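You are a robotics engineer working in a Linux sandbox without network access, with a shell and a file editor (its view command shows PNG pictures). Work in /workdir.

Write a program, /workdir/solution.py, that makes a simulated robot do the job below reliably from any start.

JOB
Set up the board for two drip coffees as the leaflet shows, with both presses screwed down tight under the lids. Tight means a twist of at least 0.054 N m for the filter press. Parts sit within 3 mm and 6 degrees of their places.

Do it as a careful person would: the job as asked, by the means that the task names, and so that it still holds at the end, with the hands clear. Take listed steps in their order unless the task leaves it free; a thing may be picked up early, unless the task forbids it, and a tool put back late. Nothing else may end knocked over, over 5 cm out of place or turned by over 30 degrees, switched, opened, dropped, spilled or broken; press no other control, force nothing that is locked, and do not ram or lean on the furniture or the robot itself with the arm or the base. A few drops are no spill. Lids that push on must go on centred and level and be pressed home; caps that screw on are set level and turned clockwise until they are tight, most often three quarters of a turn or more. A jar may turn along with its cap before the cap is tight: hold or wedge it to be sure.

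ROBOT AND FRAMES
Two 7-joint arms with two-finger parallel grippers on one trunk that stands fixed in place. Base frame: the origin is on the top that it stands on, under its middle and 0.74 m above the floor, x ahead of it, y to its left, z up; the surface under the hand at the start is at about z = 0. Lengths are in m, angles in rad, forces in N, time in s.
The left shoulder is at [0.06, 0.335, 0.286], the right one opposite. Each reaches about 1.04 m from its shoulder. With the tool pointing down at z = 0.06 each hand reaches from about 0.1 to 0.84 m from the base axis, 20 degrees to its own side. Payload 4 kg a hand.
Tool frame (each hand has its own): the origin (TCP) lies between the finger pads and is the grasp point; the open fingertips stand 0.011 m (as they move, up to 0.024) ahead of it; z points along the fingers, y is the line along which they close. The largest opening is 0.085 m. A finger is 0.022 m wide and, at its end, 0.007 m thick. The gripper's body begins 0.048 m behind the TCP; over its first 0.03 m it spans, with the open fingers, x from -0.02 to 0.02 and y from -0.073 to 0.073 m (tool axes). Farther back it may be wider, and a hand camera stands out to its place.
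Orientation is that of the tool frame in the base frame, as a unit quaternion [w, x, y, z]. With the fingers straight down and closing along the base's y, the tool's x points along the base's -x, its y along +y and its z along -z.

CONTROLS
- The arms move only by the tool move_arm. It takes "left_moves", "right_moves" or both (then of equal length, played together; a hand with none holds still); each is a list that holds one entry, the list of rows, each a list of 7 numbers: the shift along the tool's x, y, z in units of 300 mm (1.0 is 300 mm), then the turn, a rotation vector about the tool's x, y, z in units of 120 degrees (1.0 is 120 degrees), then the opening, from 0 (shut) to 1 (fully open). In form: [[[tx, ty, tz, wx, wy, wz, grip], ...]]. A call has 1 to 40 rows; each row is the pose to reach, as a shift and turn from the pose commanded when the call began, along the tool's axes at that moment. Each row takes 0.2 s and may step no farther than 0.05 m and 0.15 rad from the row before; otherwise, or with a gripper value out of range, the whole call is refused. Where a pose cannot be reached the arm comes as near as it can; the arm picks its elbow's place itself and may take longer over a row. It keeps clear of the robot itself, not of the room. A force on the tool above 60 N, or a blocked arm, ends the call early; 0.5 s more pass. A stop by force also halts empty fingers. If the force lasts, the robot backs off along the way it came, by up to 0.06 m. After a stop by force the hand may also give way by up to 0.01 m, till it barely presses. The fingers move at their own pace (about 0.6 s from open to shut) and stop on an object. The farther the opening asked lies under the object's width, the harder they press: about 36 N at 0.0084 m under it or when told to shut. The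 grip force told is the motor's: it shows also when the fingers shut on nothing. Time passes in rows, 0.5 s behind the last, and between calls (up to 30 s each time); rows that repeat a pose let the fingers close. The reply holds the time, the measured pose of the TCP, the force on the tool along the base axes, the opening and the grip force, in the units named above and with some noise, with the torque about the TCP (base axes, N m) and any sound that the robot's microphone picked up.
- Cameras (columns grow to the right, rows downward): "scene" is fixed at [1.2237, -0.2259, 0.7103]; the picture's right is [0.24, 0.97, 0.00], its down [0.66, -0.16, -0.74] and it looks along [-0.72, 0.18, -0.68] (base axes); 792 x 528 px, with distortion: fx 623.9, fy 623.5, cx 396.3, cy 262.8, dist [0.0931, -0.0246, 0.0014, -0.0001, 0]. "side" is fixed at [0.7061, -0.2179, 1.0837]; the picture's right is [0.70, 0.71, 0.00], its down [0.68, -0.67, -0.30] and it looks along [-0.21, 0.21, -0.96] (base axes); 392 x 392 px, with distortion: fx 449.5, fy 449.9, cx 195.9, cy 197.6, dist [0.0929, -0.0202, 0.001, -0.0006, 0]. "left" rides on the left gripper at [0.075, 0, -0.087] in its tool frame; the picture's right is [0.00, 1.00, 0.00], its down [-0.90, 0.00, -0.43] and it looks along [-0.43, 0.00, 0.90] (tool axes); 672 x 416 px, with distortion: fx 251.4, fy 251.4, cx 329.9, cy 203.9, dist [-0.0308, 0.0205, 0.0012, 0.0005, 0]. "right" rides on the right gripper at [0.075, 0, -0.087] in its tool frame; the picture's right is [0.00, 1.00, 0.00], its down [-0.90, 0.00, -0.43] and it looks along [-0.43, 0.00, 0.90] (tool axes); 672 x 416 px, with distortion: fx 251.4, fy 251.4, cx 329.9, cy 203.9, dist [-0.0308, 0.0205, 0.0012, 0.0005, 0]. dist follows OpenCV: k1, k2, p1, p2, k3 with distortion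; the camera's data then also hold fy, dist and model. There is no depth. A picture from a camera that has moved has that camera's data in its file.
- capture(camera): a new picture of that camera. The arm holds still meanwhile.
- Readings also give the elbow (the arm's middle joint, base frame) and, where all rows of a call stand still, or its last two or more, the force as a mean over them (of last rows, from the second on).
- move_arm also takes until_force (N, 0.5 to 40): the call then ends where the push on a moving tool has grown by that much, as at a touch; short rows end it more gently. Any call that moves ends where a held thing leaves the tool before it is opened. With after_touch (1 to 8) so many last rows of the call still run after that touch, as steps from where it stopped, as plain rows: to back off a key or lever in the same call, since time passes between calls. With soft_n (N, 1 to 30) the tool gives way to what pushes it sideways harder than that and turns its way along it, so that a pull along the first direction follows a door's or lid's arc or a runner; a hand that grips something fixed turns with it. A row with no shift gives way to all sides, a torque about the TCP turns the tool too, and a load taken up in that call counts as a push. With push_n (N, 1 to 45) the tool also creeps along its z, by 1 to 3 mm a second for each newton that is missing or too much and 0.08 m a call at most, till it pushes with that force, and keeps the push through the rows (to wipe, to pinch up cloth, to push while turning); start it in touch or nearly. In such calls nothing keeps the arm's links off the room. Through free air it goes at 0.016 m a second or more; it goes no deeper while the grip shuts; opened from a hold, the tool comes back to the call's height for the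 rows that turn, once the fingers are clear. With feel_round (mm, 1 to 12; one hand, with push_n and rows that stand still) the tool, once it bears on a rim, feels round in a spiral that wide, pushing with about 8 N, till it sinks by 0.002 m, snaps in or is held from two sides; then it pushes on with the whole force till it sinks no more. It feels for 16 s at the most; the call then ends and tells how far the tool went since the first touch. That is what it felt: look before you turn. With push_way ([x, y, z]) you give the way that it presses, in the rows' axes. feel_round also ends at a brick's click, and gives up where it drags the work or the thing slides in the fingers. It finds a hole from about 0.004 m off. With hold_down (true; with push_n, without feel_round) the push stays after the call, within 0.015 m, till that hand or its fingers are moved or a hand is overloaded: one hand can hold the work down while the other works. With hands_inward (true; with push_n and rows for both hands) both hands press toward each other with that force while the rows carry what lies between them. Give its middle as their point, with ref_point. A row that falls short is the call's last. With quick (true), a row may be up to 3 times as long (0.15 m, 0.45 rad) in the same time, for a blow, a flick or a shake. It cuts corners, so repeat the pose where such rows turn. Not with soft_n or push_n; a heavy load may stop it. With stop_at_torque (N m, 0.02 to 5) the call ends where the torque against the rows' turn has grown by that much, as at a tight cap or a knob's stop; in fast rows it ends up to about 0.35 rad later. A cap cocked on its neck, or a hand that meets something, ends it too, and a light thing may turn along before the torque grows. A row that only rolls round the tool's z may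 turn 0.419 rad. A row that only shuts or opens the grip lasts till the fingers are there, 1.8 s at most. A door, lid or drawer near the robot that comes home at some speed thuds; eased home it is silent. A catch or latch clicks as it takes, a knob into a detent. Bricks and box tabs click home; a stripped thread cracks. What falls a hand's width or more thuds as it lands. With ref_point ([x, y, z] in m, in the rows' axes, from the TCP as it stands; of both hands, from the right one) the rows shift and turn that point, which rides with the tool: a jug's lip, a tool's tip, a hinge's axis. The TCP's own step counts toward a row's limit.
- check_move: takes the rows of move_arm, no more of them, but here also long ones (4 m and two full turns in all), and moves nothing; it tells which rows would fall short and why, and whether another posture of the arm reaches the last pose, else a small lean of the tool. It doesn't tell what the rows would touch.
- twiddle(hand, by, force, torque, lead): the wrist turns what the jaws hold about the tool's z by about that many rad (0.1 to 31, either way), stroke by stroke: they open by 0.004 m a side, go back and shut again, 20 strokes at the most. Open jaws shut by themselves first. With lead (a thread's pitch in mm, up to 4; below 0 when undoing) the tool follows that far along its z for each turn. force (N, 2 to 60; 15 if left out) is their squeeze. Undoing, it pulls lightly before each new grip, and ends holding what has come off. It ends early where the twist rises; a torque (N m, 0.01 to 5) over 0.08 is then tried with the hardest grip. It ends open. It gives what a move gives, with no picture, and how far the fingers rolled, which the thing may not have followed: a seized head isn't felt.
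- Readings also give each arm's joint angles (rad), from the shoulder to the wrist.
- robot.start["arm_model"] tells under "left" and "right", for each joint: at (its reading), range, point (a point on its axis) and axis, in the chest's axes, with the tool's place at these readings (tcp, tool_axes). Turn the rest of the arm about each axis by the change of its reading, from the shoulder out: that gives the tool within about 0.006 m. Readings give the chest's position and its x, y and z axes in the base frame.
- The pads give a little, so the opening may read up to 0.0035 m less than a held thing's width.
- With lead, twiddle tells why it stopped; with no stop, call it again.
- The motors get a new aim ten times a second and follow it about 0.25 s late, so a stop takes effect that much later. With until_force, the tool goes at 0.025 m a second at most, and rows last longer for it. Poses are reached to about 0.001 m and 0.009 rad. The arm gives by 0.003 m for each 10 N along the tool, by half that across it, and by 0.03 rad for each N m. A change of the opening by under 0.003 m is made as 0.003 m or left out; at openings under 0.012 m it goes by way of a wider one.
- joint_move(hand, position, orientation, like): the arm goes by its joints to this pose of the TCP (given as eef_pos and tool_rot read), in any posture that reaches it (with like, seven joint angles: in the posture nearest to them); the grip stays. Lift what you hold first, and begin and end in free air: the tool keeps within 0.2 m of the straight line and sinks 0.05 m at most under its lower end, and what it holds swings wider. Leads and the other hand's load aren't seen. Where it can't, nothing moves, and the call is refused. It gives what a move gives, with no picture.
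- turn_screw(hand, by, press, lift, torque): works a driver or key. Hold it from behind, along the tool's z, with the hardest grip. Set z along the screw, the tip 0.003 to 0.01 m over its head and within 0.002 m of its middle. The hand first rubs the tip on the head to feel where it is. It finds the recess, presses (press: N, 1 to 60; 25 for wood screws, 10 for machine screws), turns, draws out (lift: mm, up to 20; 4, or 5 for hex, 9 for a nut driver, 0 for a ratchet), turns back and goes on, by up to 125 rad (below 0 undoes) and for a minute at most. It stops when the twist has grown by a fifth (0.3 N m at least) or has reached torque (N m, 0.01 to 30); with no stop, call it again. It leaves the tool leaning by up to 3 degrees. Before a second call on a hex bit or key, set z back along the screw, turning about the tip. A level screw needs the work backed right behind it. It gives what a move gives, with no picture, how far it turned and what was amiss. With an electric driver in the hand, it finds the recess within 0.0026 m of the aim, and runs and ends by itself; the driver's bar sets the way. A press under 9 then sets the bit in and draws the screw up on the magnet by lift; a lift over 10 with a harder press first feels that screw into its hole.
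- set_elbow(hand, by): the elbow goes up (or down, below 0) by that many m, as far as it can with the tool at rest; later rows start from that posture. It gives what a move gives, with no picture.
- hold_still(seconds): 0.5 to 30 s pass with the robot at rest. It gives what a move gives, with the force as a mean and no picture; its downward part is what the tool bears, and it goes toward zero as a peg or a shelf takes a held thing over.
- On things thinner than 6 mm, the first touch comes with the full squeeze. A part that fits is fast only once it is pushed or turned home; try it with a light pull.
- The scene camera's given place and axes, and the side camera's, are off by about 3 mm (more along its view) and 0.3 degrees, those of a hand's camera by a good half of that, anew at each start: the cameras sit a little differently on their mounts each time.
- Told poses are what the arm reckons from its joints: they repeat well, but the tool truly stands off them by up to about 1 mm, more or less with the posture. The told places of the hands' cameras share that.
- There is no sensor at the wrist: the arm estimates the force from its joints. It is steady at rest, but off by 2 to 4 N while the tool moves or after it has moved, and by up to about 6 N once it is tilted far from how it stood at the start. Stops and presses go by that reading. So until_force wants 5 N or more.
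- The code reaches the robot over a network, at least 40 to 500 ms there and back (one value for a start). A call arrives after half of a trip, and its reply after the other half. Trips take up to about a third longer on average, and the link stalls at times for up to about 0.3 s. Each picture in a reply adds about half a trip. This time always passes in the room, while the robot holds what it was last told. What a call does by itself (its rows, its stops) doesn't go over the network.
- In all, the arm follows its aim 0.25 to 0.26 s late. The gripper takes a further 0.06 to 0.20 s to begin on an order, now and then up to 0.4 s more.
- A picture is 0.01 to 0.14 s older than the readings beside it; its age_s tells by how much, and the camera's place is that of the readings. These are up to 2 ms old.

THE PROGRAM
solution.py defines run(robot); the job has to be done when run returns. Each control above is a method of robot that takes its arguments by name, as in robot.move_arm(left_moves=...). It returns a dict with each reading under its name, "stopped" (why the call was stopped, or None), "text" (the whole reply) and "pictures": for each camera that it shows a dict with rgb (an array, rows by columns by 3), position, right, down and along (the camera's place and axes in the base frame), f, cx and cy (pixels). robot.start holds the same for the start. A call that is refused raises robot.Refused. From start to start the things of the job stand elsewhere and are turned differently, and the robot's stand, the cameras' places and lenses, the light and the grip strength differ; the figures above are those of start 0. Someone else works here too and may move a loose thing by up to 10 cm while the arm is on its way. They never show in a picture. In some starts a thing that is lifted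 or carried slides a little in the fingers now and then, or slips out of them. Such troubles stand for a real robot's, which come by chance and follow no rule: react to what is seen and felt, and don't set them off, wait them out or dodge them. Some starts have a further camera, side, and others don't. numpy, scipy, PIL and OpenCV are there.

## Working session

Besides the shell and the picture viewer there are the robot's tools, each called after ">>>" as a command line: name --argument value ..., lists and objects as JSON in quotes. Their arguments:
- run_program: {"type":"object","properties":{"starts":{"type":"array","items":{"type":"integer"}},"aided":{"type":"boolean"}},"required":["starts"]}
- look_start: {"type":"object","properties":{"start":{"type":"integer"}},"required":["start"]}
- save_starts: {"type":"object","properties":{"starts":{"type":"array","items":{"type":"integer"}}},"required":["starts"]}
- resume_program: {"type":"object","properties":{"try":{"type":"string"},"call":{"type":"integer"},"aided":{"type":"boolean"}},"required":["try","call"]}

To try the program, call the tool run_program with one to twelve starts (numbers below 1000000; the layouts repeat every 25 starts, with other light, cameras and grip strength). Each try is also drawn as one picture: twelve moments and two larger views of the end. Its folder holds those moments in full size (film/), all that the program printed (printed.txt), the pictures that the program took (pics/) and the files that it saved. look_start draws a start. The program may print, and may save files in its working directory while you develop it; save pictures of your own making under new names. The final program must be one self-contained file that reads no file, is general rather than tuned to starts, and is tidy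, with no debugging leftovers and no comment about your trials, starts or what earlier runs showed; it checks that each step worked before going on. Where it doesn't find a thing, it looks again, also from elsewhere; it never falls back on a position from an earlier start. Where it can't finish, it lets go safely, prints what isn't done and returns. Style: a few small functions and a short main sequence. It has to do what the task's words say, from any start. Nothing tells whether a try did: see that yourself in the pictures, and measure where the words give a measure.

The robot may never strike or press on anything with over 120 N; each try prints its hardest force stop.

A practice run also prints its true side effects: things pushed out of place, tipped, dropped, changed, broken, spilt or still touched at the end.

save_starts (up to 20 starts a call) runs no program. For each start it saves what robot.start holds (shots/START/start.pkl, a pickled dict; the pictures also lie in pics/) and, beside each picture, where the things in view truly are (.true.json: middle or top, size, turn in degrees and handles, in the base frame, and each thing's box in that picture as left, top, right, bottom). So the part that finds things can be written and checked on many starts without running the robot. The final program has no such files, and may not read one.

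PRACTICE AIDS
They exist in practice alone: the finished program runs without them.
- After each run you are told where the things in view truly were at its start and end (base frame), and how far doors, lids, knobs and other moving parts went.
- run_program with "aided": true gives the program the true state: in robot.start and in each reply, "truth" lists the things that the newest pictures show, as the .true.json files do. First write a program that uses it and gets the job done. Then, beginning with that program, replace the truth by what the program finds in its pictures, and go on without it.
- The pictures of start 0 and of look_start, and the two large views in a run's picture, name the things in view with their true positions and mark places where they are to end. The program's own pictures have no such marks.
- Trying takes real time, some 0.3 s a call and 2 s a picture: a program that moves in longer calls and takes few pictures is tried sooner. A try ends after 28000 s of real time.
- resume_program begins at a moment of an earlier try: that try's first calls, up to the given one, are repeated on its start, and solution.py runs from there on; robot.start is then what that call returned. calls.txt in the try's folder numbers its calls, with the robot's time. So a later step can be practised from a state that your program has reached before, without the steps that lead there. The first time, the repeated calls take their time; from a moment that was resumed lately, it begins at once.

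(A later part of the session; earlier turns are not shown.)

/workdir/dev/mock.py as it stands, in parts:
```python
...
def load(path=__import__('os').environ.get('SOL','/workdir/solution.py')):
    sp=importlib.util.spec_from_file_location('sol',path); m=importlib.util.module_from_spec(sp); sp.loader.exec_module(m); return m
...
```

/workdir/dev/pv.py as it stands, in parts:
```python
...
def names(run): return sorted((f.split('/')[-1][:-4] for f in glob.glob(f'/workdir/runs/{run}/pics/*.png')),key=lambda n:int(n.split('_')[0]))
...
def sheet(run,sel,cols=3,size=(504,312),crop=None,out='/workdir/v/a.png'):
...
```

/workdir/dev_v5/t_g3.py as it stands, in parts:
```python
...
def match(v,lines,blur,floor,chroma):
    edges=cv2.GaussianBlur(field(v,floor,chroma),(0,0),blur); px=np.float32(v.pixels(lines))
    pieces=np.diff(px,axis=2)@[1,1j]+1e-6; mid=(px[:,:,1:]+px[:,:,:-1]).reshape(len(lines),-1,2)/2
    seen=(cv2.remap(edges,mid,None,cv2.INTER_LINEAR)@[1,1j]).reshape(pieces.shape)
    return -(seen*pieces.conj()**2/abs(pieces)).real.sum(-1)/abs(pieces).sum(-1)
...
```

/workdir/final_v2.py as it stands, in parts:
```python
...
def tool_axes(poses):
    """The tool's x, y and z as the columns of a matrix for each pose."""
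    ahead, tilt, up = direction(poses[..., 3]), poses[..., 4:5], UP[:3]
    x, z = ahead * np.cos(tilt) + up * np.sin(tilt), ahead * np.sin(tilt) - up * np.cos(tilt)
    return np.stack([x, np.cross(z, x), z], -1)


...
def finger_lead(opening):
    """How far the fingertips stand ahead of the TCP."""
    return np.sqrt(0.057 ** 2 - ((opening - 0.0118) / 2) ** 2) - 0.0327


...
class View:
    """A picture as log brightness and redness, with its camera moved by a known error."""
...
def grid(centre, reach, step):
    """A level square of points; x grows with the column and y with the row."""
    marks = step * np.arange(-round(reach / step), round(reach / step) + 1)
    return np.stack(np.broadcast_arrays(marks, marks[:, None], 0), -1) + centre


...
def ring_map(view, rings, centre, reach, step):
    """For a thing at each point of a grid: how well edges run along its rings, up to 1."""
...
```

View /workdir/v/a.png

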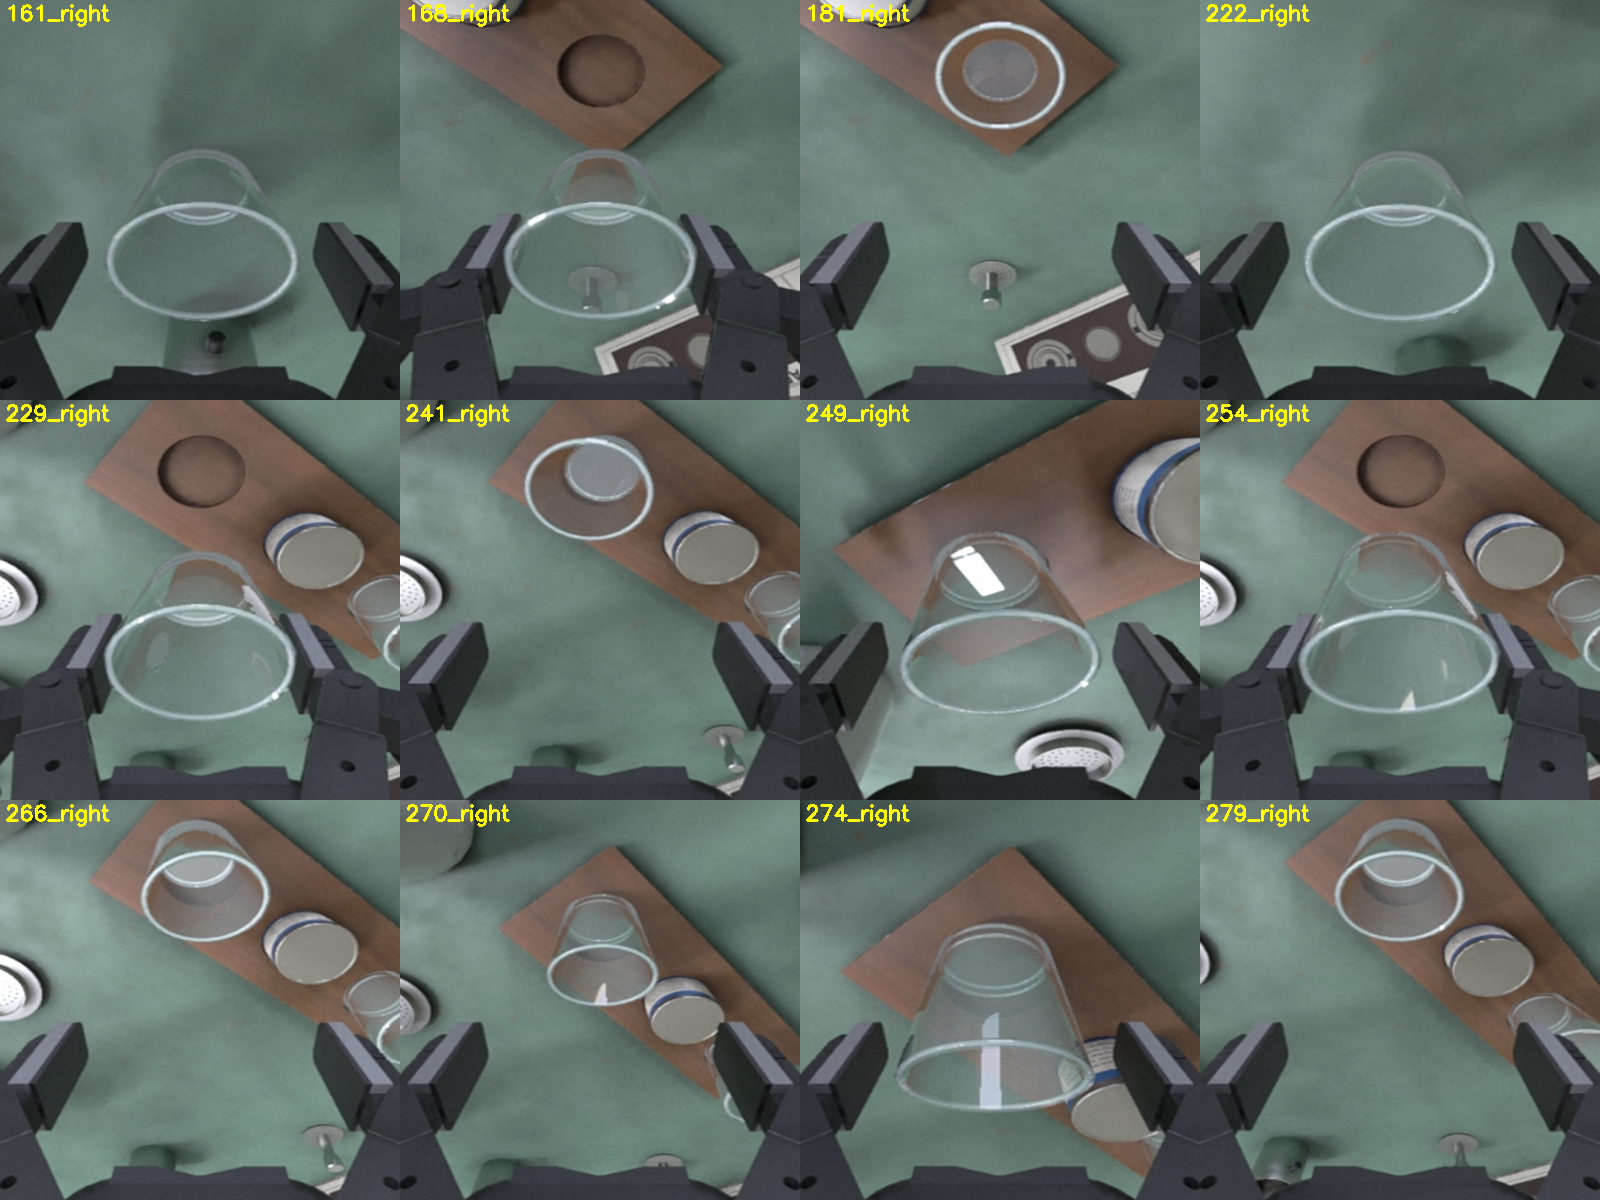

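```bash
cd /workdir; timeout 100 python3 - <<'EOF'
import sys; sys.path.insert(0,'/workdir/dev'); from pv import *
run='047_start122'; fs=names(run)
for n in fs:
    j=json.load(open(f'runs/{run}/pics/{n}.json'))
    if j['position'][2]<0.33 and int(n.split('_')[0])>380: print(n,np.round(j['position'],2),np.round(j['along'],2),end=' | ')
EOF
```

```text
386_right [0.37 0.13 0.23] [-0.4  -0.15 -0.9 ] | 390_right [0.33 0.17 0.23] [-0.2  -0.38 -0.9 ] | 393_right [0.33 0.17 0.14] [-0.2  -0.38 -0.9 ] | 400_right [ 0.44 -0.22  0.32] [-0.42 -0.11 -0.9 ] | 411_right [ 0.44 -0.23  0.31] [-0.42 -0.11 -0.9 ] | 421_left [0.7  0.08 0.23] [-0.4   0.16 -0.9 ] | 424_left [0.7  0.08 0.14] [-0.4   0.16 -0.9 ] | 472_left [0.71 0.1  0.24] [-0.23  0.36 -0.9 ] | 475_left [0.71 0.09 0.15] [-0.23  0.36 -0.9 ] | 499_right [0.13 0.14 0.23] [ 0.3 -0.3 -0.9] | 502_right [0.13 0.14 0.14] [ 0.3 -0.3 -0.9] | 549_right [0.21 0.08 0.23] [-0.39 -0.17 -0.9 ] | 553_right [0.06 0.07 0.23] [ 0.42 -0.09 -0.9 ] | 556_right [0.06 0.07 0.14] [ 0.42 -0.09 -0.9 ] | 565_right [ 0.56 -0.1   0.32] [-0.19 -0.38 -0.9 ] | 576_right [ 0.56 -0.1   0.31] [-0.19 -0.38 -0.9 ] | 580_right [ 0.62 -0.09  0.32] [-0.4  -0.17 -0.9 ] | 583_right [ 0.62 -0.09  0.23] [-0.4  -0.17 -0.9 ] | 588_right [ 0.57 -0.11  0.32] [-0.4  -0.17 -0.9 ] | 600_right [ 0.57 -0.11  0.31] [-0.4  -0.17 -0.9 ] | 605_right [0.58 0.16 0.24] [-0.31 -0.3  -0.9 ] | 608_right [0.58 0.17 0.15] [-0.31 -0.3  -0.9 ] | 726_right [0.61 0.2  0.24] [-0.31 -0.3  -0.9 ] | 734_left [0.56 0.15 0.26] [ 0.   -0.01 -1.  ] | 739_left [0.56 0.15 0.26] [ 0.  0. -1.] | 744_left [0.56 0.15 0.26] [ 0.01  0.   -1.  ] | 826_right [0.61 0.2  0.24] [-0.31 -0.3  -0.9 ] | 834_left [0.56 0.15 0.26] [ 0. -0. -1.] | 839_left [0.56 0.15 0.26] [ 0.01 -0.   -1.  ] | 844_left [0.56 0.15 0.26]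 [ 0.  0. -1.] | 960_right [0.61 0.2  0.24] [-0.31 -0.3  -0.9 ] | 968_left [0.56 0.15 0.26] [ 0. -0. -1.] | 973_left [0.56 0.15 0.26] [ 0.01  0.   -1.  ] | 978_left [0.56 0.15 0.26] [ 0.  0. -1.] | 1094_right [0.61 0.2  0.24] [-0.31 -0.29 -0.9 ] | 1102_left [0.56 0.15 0.26] [ 0.  0. -1.] | 1107_left [0.56 0.15 0.26] [ 0.    0.01 -1.  ] | 1112_left [0.56 0.15 0.26] [ 0.01  0.01 -1.  ] | 1229_right [0.61 0.2  0.24] [-0.31 -0.3  -0.9 ] | 1237_left [0.56 0.15 0.26] [ 0.01 -0.   -1.  ] | 1242_left [0.56 0.15 0.26] [ 0.  0. -1.] | 1247_left [0.56 0.15 0.26] [ 0.01 -0.   -1.  ] | 1364_right [0.61 0.2  0.24] [-0.31 -0.29 -0.9 ] | 1372_left [0.56 0.15 0.26] [ 0.   -0.01 -1.  ] | 1377_left [0.56 0.15 0.26] [ 0. -0. -1.] | 1382_left [0.56 0.15 0.26] [ 0.01  0.   -1.  ] | 1462_right [0.61 0.2  0.24] [-0.3  -0.29 -0.91] | 1470_left [0.56 0.15 0.26] [ 0.01 -0.   -1.  ] | 1475_left [0.56 0.15 0.26] [ 0.01  0.   -1.  ] | 1480_left [0.56 0.15 0.26] [ 0.  0. -1.] | 
```

View /workdir/runs/047_start122/film.png

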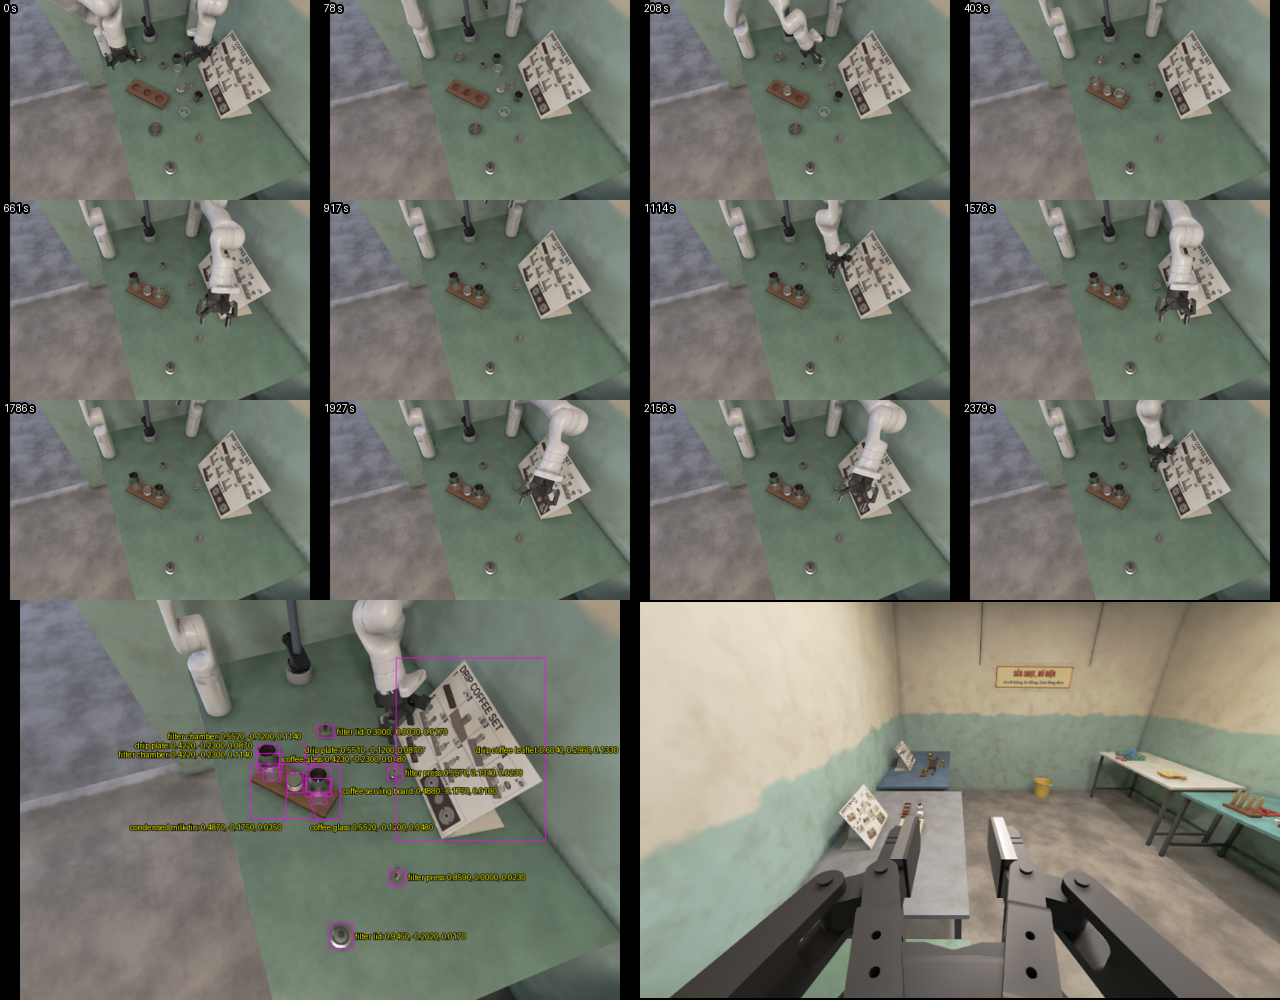

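```bash
cd /workdir; timeout 100 python3 - <<'EOF'
import sys; sys.path.insert(0,'/workdir/dev'); from pv import *
sheet('047_start122',['605_right','608_right','726_right','734_left','739_left','744_left'],3,(500,500),(230,430,110,310))
EOF
```

```text
(no output)
```

View /workdir/v/a.png

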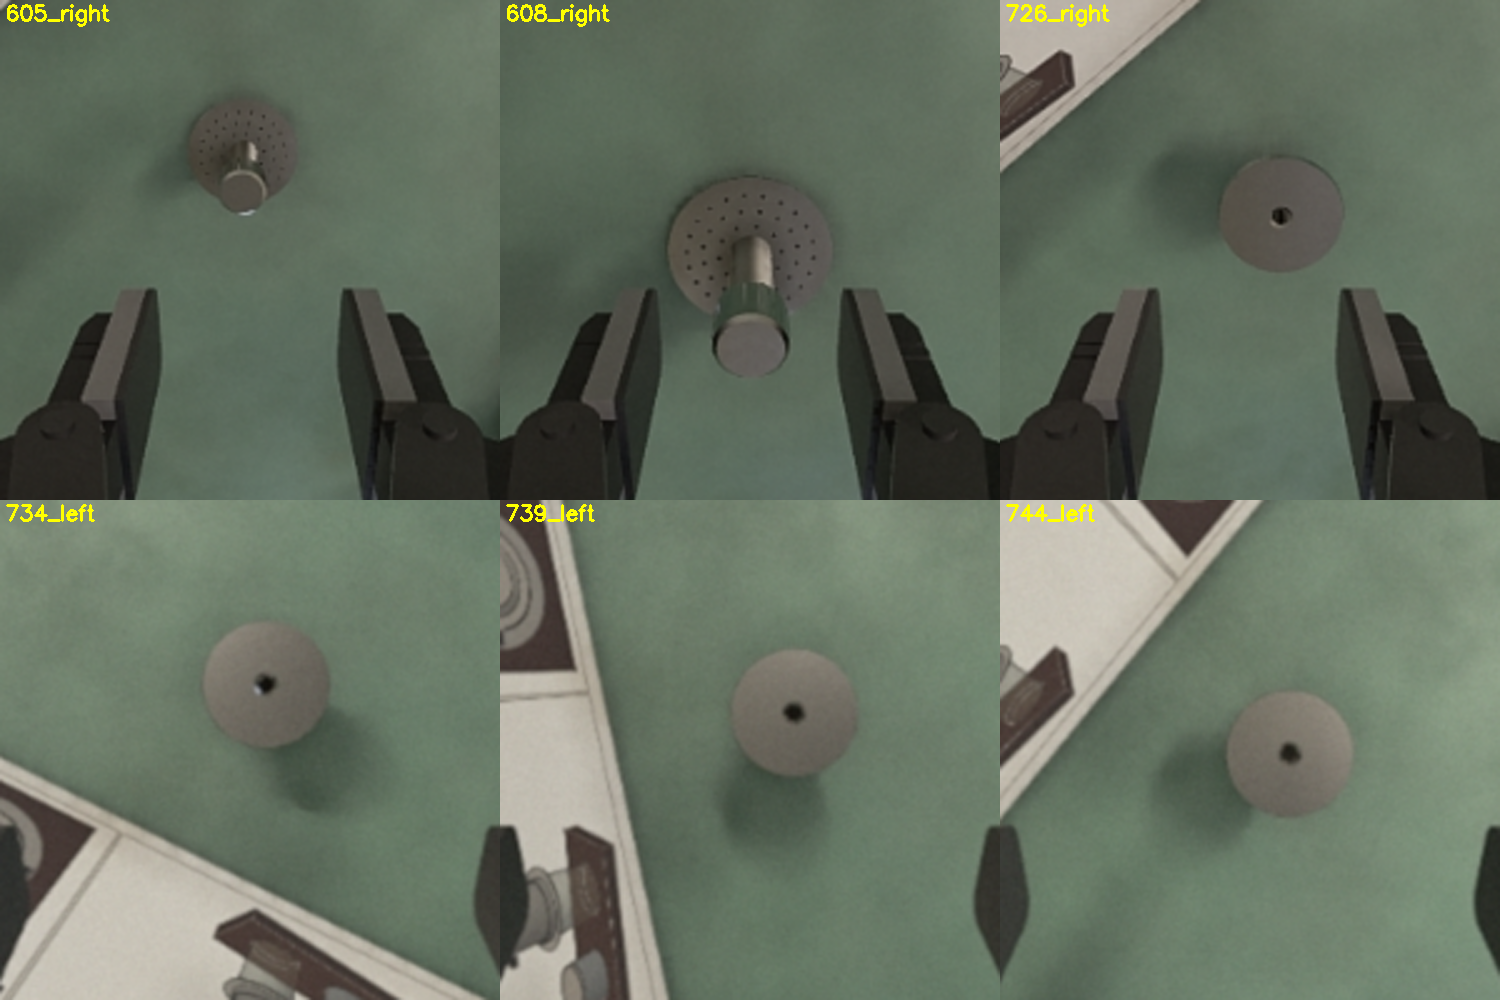

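```bash
cd /workdir; timeout 500 python3 dev/slips.py '0[123]*' 2>&1 | cut -c1-230; echo; grep -h "^lowered" runs/0[23]*/full.txt | python3 -c "
import sys,re,collections,numpy as np
D=collections.defaultdict(list)
for l in sys.stdin:
    m=re.match(r'lowered (\w+) (\S+) \[\s*(\S+)\s+(\S+)\s+(\S+?)\s*\] (\w+)',l)
    if m and m[6]=='True': D[m[1],m[2]=='None'].append([float(m[i]) for i in (3,4,5)])
for k,v in sorted(D.items()):
    v=np.array(v); z=v[:,2]; print(k,len(v),'median',np.median(z),'xy max',np.hypot(v[:,0],v[:,1]).max().round(1),'outliers',sorted(z[abs(z-np.median(z))>2.5]))
"
```

```text
022_start12 78 tin ['swing', 'follow', 'travel'] dt 4.2 from [0.61 0.23 0.05] at [0.56 0.17 0.18] -> ([0.582, 0.211, 0.023], 0, 0.04)
022_start12 221 plate ['lower', 'set_aside', 'fetch'] dt 8.6 from [0.23 0.16 0.03] at [ 0.18 -0.09  0.06] -> ([0.179, -0.089, 0.009], 0, 0.0)
022_start15 84 tin ['swing', 'follow', 'travel'] dt 6.5 from [0.64 0.24 0.05] at [0.44 0.05 0.18] -> ([0.449, 0.01, 0.023], 0, 0.05)
022_start15 318 chamber ['pick', 'fetch', 'install'] dt 2.2 from [ 0.18 -0.11  0.06] at [ 0.18 -0.11  0.14] -> ([0.175, -0.111, 0.028], 0, 0.0)
022_start15 370 chamber ['swing', 'follow', 'travel'] dt 7.2 from [ 0.17 -0.11  0.06] at [0.22 0.02 0.21] -> ([0.262, -0.03, 0.028], 0, 0.07)
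022_start15 451 chamber ['follow', 'travel', 'set_aside'] dt 10.0 from [0.67 0.54 0.06] at [0.44 0.05 0.15] -> ([0.404, 0.092, 0.028], 0, 0.05)
022_start2 222 plate ['swing', 'follow', 'travel'] dt 4.0 from [0.83 0.22 0.03] at [0.82 0.2  0.18] -> ([0.806, 0.218, 0.009], 0, 0.03)
022_start21 529 press ['follow', 'travel', 'rest'] dt 272.6 from [0.36 0.2  0.06] at [0.19 0.24 0.18] -> ([0.18, 0.256, 0.128], 0, 0.01)
022_start7 212 plate ['pick', 'fetch', 'install'] dt 2.3 from [ 0.19 -0.1   0.03] at [ 0.19 -0.1   0.1 ] -> ([0.19, -0.101, 0.009], 0, 0.0)
022_start8 293 chamber ['pick', 'fetch', 'install'] dt 1.9 from [ 0.18 -0.    0.06] at [ 0.18 -0.    0.15] -> ([0.116, -0.01, 0.028], 0, 0.06)
022_start8 397 chamber ['swing', 'follow', 'travel'] dt 7.0 from [ 0.28 -0.06  0.06] at [ 0.38 -0.01  0.3 ] -> ([0.369, -0.01, 0.028], 0, 0.01)
022_start9 429 press ['follow', 'travel', 'rest'] dt 151.8 from [-0.01  0.18  0.06] at [0.21 0.1  0.18] -> ([0.196, 0.106, 0.128], 0, 0.01)
025_start1 1134 lid ['pick', 'fetch', 'install'] dt 1.6 from [0.28 0.04 0.05] at [0.28 0.04 0.12] -> ([0.251, 0.011, 0.015], 129, 0.04)
026_start12 281 plate ['pick', 'fetch', 'install'] dt 1.6 from [0.49 0.22 0.03] at [0.49 0.22 0.11] -> ([0.489, 0.222, 0.009], 0, 0.0)
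026_start18 171 glass ['pick', 'fetch', 'install'] dt 1.9 from [0.23 0.48 0.07] at [0.23 0.48 0.15] -> ([0.249, 0.397, 0.026], 86, 0.08)
026_start21 258 plate ['pick', 'fetch', 'install'] dt 2.0 from [ 0.26 -0.38  0.03] at [ 0.26 -0.38  0.12] -> ([0.258, -0.382, 0.009], 0, 0.01)
026_start21 484 chamber ['swing', 'follow', 'travel'] dt 4.5 from [0.36 0.3  0.06] at [0.33 0.28 0.25] -> ([0.579, 0.294, 0.028], 0, 0.25)
026_start7 84 tin ['pick', 'fetch', 'install'] dt 1.7 from [ 0.75 -0.06  0.05] at [ 0.75 -0.06  0.12] -> ([0.753, -0.068, 0.023], 0, 0.01)
026_start8 92 tin ['put_down', 'seat', 'install'] dt 7.3 from [ 0.46 -0.05  0.05] at [0.5  0.14 0.1 ] -> ([0.496, 0.143, 0.035], 0, 0.0)
027_start34 117 lid ['swing', 'follow', 'travel'] dt 5.3 from [ 0.65 -0.1   0.05] at [ 0.63 -0.11  0.12] -> ([0.637, -0.003, 0.015], 129, 0.11)
027_start42 133 lid ['swing', 'follow', 'travel'] dt 13.6 from [ 0.39 -0.27  0.05] at [ 0.29 -0.52  0.18] -> ([0.279, -0.205, -0.725], 129, 0.31)
028_start25 143 lid ['pick', 'topple', '_run'] dt 1.5 from [0.09 0.13 0.05] at [0.09 0.13 0.14] -> ([0.08, 0.146, 0.017], 0, 0.02)
029_start44 89 tin ['put_down', 'set_aside', 'fetch'] dt 12.9 from [0.72 0.05 0.05] at [0.27 0.04 0.07] -> ([0.285, 0.042, 0.023], 0, 0.01)
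029_start44 300 chamber ['follow', 'travel', 'set_aside'] dt 2.7 from [0.98 0.1  0.07] at [0.98 0.1  0.17] -> ([0.929, 0.083, 0.028], 0, 0.06)
029_start44 354 chamber ['swing', 'follow', 'travel'] dt 11.4 from [0.92 0.08 0.07] at [ 0.14 -0.16  0.25] -> ([0.148, -0.023, 0.025], 90, 0.14)
029_start47 384 press ['swing', 'follow', 'travel'] dt 3.9 from [0.52 0.11 0.06] at [0.54 0.01 0.22] -> ([0.649, 0.027, 0.015], 108, 0.11)
029_start47 524 press ['put_down', 'set_aside', 'fetch'] dt 14.1 from [ 0.85 -0.    0.06] at [0.18 0.09 0.08] -> ([0.184, 0.096, 0.023], 0, 0.01)
029_start47 1051 lid ['swing', 'follow', 'travel'] dt 5.7 from [ 0.3  -0.    0.05] at [ 0.5  -0.14  0.28] -> ([0.099, -0.269, 0.015], 129, 0.42)
029_start49 113 glass ['pick', 'fetch', 'install'] dt 1.8 from [0.47 0.04 0.07] at [0.47 0.04 0.16] -> ([0.446, 0.112, 0.026], 86, 0.08)
029_start49 304 glass ['pick', 'fetch', 'install'] dt 1.8 from [0.44 0.12 0.04] at [0.44 0.12 0.13] -> ([0.432, 0.147, 0.026], 86, 0.03)
029_start53 584 press ['pick', 'fetch', 'install'] dt 1.8 from [ 0.67 -0.17  0.06] at [ 0.67 -0.17  0.15] -> ([0.701, -0.125, 0.015], 108, 0.05)
029_start63 89 tin ['put_down', 'seat', 'install'] dt 11.1 from [ 0.41 -0.13  0.05] at [0.55 0.05 0.1 ] -> ([0.549, 0.052, 0.035], 0, 0.0)
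029_start63 243 plate ['pick', 'fetch', 'install'] dt 2.3 from [0.82 0.14 0.03] at [0.82 0.14 0.12] -> ([0.828, 0.142, 0.009], 0, 0.01)
029_start63 298 plate ['follow', 'travel', 'set_aside'] dt 11.8 from [0.83 0.14 0.03] at [0.41 0.22 0.12] -> ([0.405, 0.209, 0.009], 0, 0.02)
031_start70 306 chamber ['pick', 'fetch', 'install'] dt 1.5 from [0.32 0.07 0.06] at [0.32 0.07 0.14] -> ([0.323, 0.067, 0.028], 0, 0.0)
031_start73 82 tin ['pick', 'fetch', 'install'] dt 1.5 from [0.4  0.15 0.05] at [0.4  0.15 0.12] -> ([0.398, 0.167, 0.023], 0, 0.02)
031_start74 645 press ['swing', 'follow', 'travel'] dt 5.7 from [ 0.12 -0.03  0.06] at [ 0.35 -0.18  0.27] -> ([0.399, -0.232, 0.014], 107, 0.07)
031_start75 256 plate ['pick', 'fetch', 'install'] dt 2.0 from [ 0.21 -0.13  0.03] at [ 0.21 -0.13  0.12] -> ([0.201, -0.135, 0.009], 0, 0.01)
031_start89 245 chamber ['pick', 'fetch', 'install'] dt 1.9 from [0.77 0.05 0.06] at [0.77 0.05 0.15] -> ([0.775, 0.12, 0.028], 0, 0.07)
031_start89 316 chamber ['pick', 'fetch', 'install'] dt 1.6 from [0.31 0.03 0.06] at [0.31 0.03 0.14] -> ([0.336, 0.088, 0.026], 90, 0.07)
039_start47 369 lid ['swing', 'follow', 'travel'] dt 7.3 from [ 0.94 -0.2   0.05] at [0.62 0.14 0.19] -> None

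('chamber', False) 86 median 0.1 xy max 1.2 outliers [np.float64(4.9), np.float64(5.0), np.float64(6.9), np.float64(7.3)]
('chamber', True) 26 median 0.1 xy max 4.3 outliers [np.float64(-3.0), np.float64(48.5)]
('glass', False) 70 median 0.3 xy max 0.8 outliers []
('glass', True) 43 median 0.2 xy max 1.0 outliers [np.float64(-4.9), np.float64(-4.9), np.float64(-4.9), np.float64(-4.9), np.float64(-4.8), np.float64(-4.8), np.float64(-4.8), np.float64(-4.8), np.float64(-4.7), np.float64(-4.2), np.float64(-2.6), np.float64(2.9), np.float64(5.9)]
('lid', False) 66 median -0.7 xy max 1.4 outliers [np.float64(3.7), np.float64(4.6), np.float64(4.6), np.float64(5.8)]
('lid', True) 53 median 0.1 xy max 1.2 outliers [np.float64(2.9), np.float64(4.2), np.float64(4.9), np.float64(5.0), np.float64(5.1), np.float64(5.9), np.float64(6.6)]
('plate', False) 68 median 0.4 xy max 1.3 outliers []
('plate', True) 30 median 0.3 xy max 1.1 outliers [np.float64(5.0)]
('press', False) 66 median 0.3 xy max 1.1 outliers [np.float64(4.2), np.float64(4.2), np.float64(5.4), np.float64(5.6), np.float64(6.1), np.float64(6.2), np.float64(6.3), np.float64(6.5), np.float64(6.5), np.float64(6.6), np.float64(6.6), np.float64(6.7), np.float64(6.8), np.float64(6.8), np.float64(7.2)]
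('press', True) 32 median 0.25 xy max 1.1 outliers []
('tin', False) 34 median 0.25 xy max 0.8 outliers [np.float64(5.1)]
('tin', True) 5 median 0.2 xy max 0.8 outliers []
```

```bash
cd /workdir; cat > /tmp/ih.py <<'EOF'
import sys; sys.path.insert(0,'/workdir/dev'); from pv import *
import final_v2 as S, os, re
np.set_printoptions(precision=1,suppress=True,floatmode='fixed')
def tool(p):
    h=np.arctan2(-p['along'][1],-p['along'][0]); pose=np.r_[0,0,0,h,0]; A=S.tool_axes(pose)
    return p['position']-A@S.LENS,A
def meas(v,ring,guess,reach):
    sc=S.ring_map(v,[ring],guess,reach,0.0005); f=S.grid(guess,reach,0.0005).reshape(-1,3)[sc.argmax()]
    return f,sc.max()
for run in sorted(os.listdir('runs')):
    if not re.match(sys.argv[1],run): continue
    fs=names(run); out=[]
    J={n:json.load(open(f'runs/{run}/pics/{n}.json')) for n in fs[:90] if 'left' in n or 'right' in n}; ks=list(J)
    for a,n in zip(ks,ks[1:]):
        j=J[n]
        if abs(j['position'][2]-0.2425)<0.003 and abs(j['along'][2]+0.9)<0.01 and abs(J[a]['position'][2]-0.154)<0.004:
            row=[]
            for m in (a,n):
                p=pic(run,m); v=S.View(p); tcp,A=tool(p); foot=tcp-[0,0,0.046+S.finger_lead(0.057)]
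                r,s=meas(v,(0.0274,0.072),foot,0.008); f,s2=meas(v,(0.0215,0.0),foot,0.008)
                row+=[((r-foot)@A*1000)[:2],round(float(s),2),((f-foot)@A*1000)[:2],round(float(s2),2)]
            print(run,n,*row,'| dfoot',row[6]-row[2],'drim',row[4]-row[0])
EOF
timeout 550 python3 /tmp/ih.py '04[07]'
```

```text
040_start100 137_right [ 2.7 -3.3] 0.76 [-3.8 -3.6] 0.47 [ 3.7 -2.6] 0.77 [-2.8 -3.2] 0.42 | dfoot [1.0 0.4] drim [0.9 0.7]
040_start100 200_right [ 1.7 -3.2] 0.81 [-4.2 -3.4] 0.46 [ 2.2 -2.1] 0.84 [-3.7 -3.4] 0.43 | dfoot [0.4 0.0] drim [0.5 1.1]
040_start101 137_right [-0.7  0.0] 0.82 [-3.9 -0.2] 0.48 [1.6 0.1] 0.86 [-2.9  0.5] 0.45 | dfoot [1.0 0.7] drim [2.3 0.0]
040_start101 188_right [-0.4 -0.4] 0.84 [-3.9 -0.4] 0.46 [1.5 0.4] 0.84 [-2.9 -0.1] 0.42 | dfoot [1.0 0.3] drim [1.9 0.7]
040_start102 134_left [-0.6  2.2] 0.72 [-4.0  3.1] 0.45 [-6.5  1.6] 0.53 [-6.0  1.4] 0.34 | dfoot [-2.0 -1.7] drim [-5.9 -0.5]
040_start102 162_left [0.8 3.1] 0.74 [-3.1  2.6] 0.44 [1.8 2.4] 0.75 [-1.9  5.8] 0.37 | dfoot [1.2 3.2] drim [ 1.0 -0.7]
040_start103 141_left [ 0.3 -0.6] 0.8 [-3.3 -0.5] 0.46 [ 2.0 -1.8] 0.76 [-3.0 -1.1] 0.47 | dfoot [ 0.3 -0.6] drim [ 1.7 -1.1]
040_start103 235_left [ 2.3 -0.9] 0.76 [-2.7 -0.5] 0.57 [ 0.4 -1.4] 0.8 [-3.4 -1.0] 0.43 | dfoot [-0.8 -0.5] drim [-1.9 -0.5]
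040_start104 140_right [3.3 0.5] 0.43 [ 1.9 -0.6] 0.47 [3.7 0.7] 0.65 [1.1 0.2] 0.45 | dfoot [-0.8  0.8] drim [0.4 0.3]
040_start104 196_right [ 2.8 -0.7] 0.54 [ 1.1 -1.1] 0.5 [3.2 0.2] 0.66 [-4.1 -0.6] 0.51 | dfoot [-5.1  0.5] drim [0.3 0.9]
040_start105 338_right [-0.5 -0.2] 0.83 [-5.4  0.2] 0.46 [-0.6  0.8] 0.83 [-5.9  1.7] 0.44 | dfoot [-0.5  1.5] drim [-0.2  0.9]
040_start105 436_right [-0.0  1.1] 0.82 [-4.8  1.6] 0.47 [-2.8  1.9] 0.78 [-3.1  4.6] 0.45 | dfoot [1.7 2.9] drim [-2.7  0.8]
040_start106 182_right [3.1 1.9] 0.83 [-2.2  1.3] 0.47 [2.7 1.3] 0.85 [-3.4  1.3] 0.47 | dfoot [-1.2 -0.0] drim [-0.4 -0.6]
040_start106 234_right [ 1.4 -0.5] 0.85 [-3.6  0.2] 0.48 [ 1.1 -5.6] 0.04 [10.2  1.7] 0.45 | dfoot [13.8  1.5] drim [-0.3 -5.1]
040_start106 244_right [2.7 1.6] 0.84 [-2.9  1.2] 0.5 [3.3 1.3] 0.81 [-2.5  1.5] 0.45 | dfoot [0.4 0.2] drim [ 0.6 -0.3]
040_start107 166_left [0.9 1.9] 0.74 [-5.2  2.4] 0.44 [1.1 1.1] 0.78 [-4.2  1.6] 0.45 | dfoot [ 1.0 -0.8] drim [ 0.2 -0.7]
040_start107 195_left [-1.1  1.4] 0.8 [-5.2  1.8] 0.52 [0.3 1.1] 0.79 [-4.7  2.3] 0.52 | dfoot [0.5 0.5] drim [ 1.4 -0.4]
040_start108 140_left [ 0.4 -0.3] 0.7 [-4.8 -2.0] 0.41 [ 1.9 -1.9] 0.73 [ 3.7 -1.6] 0.4 | dfoot [8.4 0.4] drim [ 1.5 -1.6]
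040_start108 204_left [ 2.1 -0.7] 0.71 [-3.5 -0.7] 0.4 [ 2.1 -1.4] 0.8 [-4.2 -0.9] 0.46 | dfoot [-0.7 -0.2] drim [-0.0 -0.8]
040_start109 152_right [-1.4 -0.2] 0.86 [-4.0  0.6] 0.46 [-1.2  1.0] 0.82 [-4.3  0.3] 0.41 | dfoot [-0.3 -0.3] drim [0.3 1.1]
040_start109 201_right [0.7 0.3] 0.8 [-4.5  0.8] 0.46 [ 0.6 -3.8] 0.21 [ 4.0 -1.6] 0.42 | dfoot [ 8.5 -2.5] drim [-0.1 -4.0]
040_start109 212_right [1.3 0.8] 0.81 [-4.3  0.2] 0.41 [1.7 0.5] 0.81 [-4.0  1.4] 0.53 | dfoot [0.3 1.2] drim [ 0.5 -0.3]
040_start110 136_right [1.8 0.1] 0.85 [-3.2  0.0] 0.47 [1.1 0.1] 0.83 [-4.3  0.4] 0.41 | dfoot [-1.1  0.4] drim [-0.7 -0.1]
040_start110 166_right [ 1.4 -0.3] 0.86 [-3.3 -0.3] 0.47 [2.0 0.3] 0.85 [-3.2 -0.2] 0.47 | dfoot [0.2 0.1] drim [0.7 0.6]
040_start111 164_right [1.4 2.3] 0.84 [-4.0  2.0] 0.43 [1.4 1.7] 0.84 [-4.2  2.0] 0.38 | dfoot [-0.2 -0.0] drim [ 0.0 -0.6]
040_start111 193_right [1.1 1.1] 0.82 [-4.2  1.6] 0.45 [1.4 1.5] 0.84 [-4.1  2.8] 0.36 | dfoot [0.1 1.1] drim [0.3 0.4]
047_start112 139_left [1.7 0.5] 0.84 [-3.6  0.2] 0.44 [1.8 0.1] 0.82 [-3.8  0.5] 0.45 | dfoot [-0.1  0.3] drim [ 0.1 -0.3]
047_start112 170_left [2.9 1.3] 0.82 [-2.8  2.2] 0.48 [0.3 0.4] 0.8 [-2.6  1.6] 0.46 | dfoot [ 0.2 -0.6] drim [-2.5 -1.0]
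047_start113 178_left [2.9 1.7] 0.79 [-2.1  1.9] 0.46 [3.5 0.7] 0.71 [-2.5  1.7] 0.39 | dfoot [-0.4 -0.2] drim [ 0.6 -1.0]
047_start113 239_left [2.7 1.7] 0.82 [-1.9  2.2] 0.48 [3.4 1.1] 0.78 [-2.2  1.1] 0.47 | dfoot [-0.3 -1.1] drim [ 0.7 -0.6]
047_start114 136_right [-0.1 -0.7] 0.82 [-4.2  0.4] 0.46 [1.8 0.0] 0.82 [-3.1  4.6] 0.4 | dfoot [1.1 4.1] drim [1.9 0.7]
047_start114 166_right [1.5 0.3] 0.86 [-4.1  0.1] 0.49 [1.3 0.8] 0.84 [-4.3  0.2] 0.48 | dfoot [-0.2  0.1] drim [-0.2  0.5]
047_start115 168_right [-0.2  0.7] 0.83 [-3.6  0.7] 0.49 [-0.0  0.5] 0.79 [-3.5 -0.3] 0.44 | dfoot [ 0.1 -1.0] drim [ 0.2 -0.2]
047_start115 218_right [ 1.5 -0.4] 0.78 [-4.0 -0.7] 0.49 [ 1.8 -9.5] 0.1 [9.9 2.7] 0.43 | dfoot [13.9  3.4] drim [ 0.3 -9.1]
047_start115 229_right [0.0 0.0] 0.78 [-3.6 -0.6] 0.5 [ 1.0 -0.4] 0.81 [-3.5 -0.7] 0.49 | dfoot [ 0.1 -0.1] drim [ 1.0 -0.4]
047_start116 164_right [-1.1  1.2] 0.86 [-3.7  2.2] 0.44 [-1.2  0.7] 0.82 [-4.5  1.3] 0.39 | dfoot [-0.8 -0.8] drim [-0.2 -0.5]
047_start116 191_right [-0.6  0.3] 0.81 [-4.2  1.1] 0.43 [1.8 0.8] 0.84 [-2.4  0.6] 0.42 | dfoot [ 1.7 -0.5] drim [2.5 0.5]
047_start117 142_left [-1.5 -1.4] 0.83 [-4.8 -1.6] 0.48 [ 0.6 -1.9] 0.82 [ 2.7 -3.3] 0.45 | dfoot [ 7.5 -1.8] drim [ 2.1 -0.5]
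047_start117 192_left [2.0 0.8] 0.79 [-3.9  1.1] 0.49 [-0.1  7.2] 0.13 [10.0  2.5] 0.41 | dfoot [13.8  1.4] drim [-2.1  6.4]
047_start117 203_left [-2.1 -0.4] 0.8 [-3.9 -0.5] 0.48 [-1.7 -1.5] 0.81 [-4.9 -2.9] 0.44 | dfoot [-1.0 -2.5] drim [ 0.4 -1.1]
047_start118 171_right [-0.2  1.0] 0.82 [-4.2  0.5] 0.48 [-0.1 -6.8] 0.2 [ 6.1 -1.8] 0.43 | dfoot [10.4 -2.3] drim [ 0.1 -7.8]
047_start118 182_right [-0.7 -1.7] 0.8 [-3.7 -0.8] 0.53 [ 0.3 -0.6] 0.72 [-3.8 -1.8] 0.48 | dfoot [-0.1 -1.0] drim [0.9 1.0]
047_start118 252_right [ 3.0 -1.1] 0.76 [-2.1 -1.4] 0.44 [ 2.7 -0.4] 0.78 [-2.1 -0.5] 0.45 | dfoot [-0.0  0.9] drim [-0.3  0.7]
047_start119 196_left [2.0 1.6] 0.76 [-4.4  2.5] 0.42 [1.3 1.0] 0.76 [-3.5  1.1] 0.41 | dfoot [ 1.0 -1.4] drim [-0.8 -0.6]
047_start119 226_left [1.1 1.7] 0.74 [-3.5  2.2] 0.44 [1.6 0.9] 0.74 [-3.6  0.6] 0.43 | dfoot [-0.1 -1.6] drim [ 0.4 -0.8]
047_start120 137_left [0.3 0.4] 0.77 [-3.1  0.8] 0.39 [3.1 0.3] 0.78 [-2.5  0.1] 0.51 | dfoot [ 0.5 -0.8] drim [ 2.9 -0.1]
047_start120 166_left [ 1.7 -0.6] 0.77 [-2.3  1.4] 0.5 [3.5 0.7] 0.77 [-2.3  0.9] 0.39 | dfoot [-0.0 -0.5] drim [1.8 1.4]
047_start121 143_right [2.2 0.4] 0.77 [-3.4 -1.1] 0.59 [2.7 0.2] 0.74 [-3.5 -1.0] 0.53 | dfoot [-0.0  0.1] drim [ 0.5 -0.2]
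047_start121 198_right [1.1 0.2] 0.79 [-3.2  0.1] 0.49 [0.7 7.1] 0.1 [ 5.3 -0.3] 0.43 | dfoot [ 8.5 -0.4] drim [-0.4  6.9]
047_start121 209_right [1.8 0.4] 0.74 [-3.9  1.0] 0.48 [ 1.5 -0.2] 0.78 [-3.6 -0.6] 0.39 | dfoot [ 0.3 -1.7] drim [-0.3 -0.5]
047_start122 170_right [3.0 0.2] 0.85 [-3.3  0.8] 0.52 [ 3.2 -0.2] 0.82 [-1.6 -3.6] 0.45 | dfoot [ 1.7 -4.3] drim [ 0.1 -0.4]
047_start122 225_right [ 3.4 -1.0] 0.78 [ 1.9 -0.8] 0.49 [ 3.3 -0.2] 0.82 [-3.6 -0.5] 0.48 | dfoot [-5.5  0.3] drim [-0.0  0.9]
047_start123 134_right [ 0.6 -1.4] 0.83 [-4.8 -1.4] 0.4 [ 0.2 -1.1] 0.83 [-5.4 -0.4] 0.41 | dfoot [-0.6  0.9] drim [-0.3  0.3]
047_start123 190_right [ 0.7 -1.2] 0.77 [-4.6 -1.9] 0.42 [ 0.0 -1.1] 0.84 [-5.3 -1.7] 0.42 | dfoot [-0.7  0.2] drim [-0.7  0.1]
```

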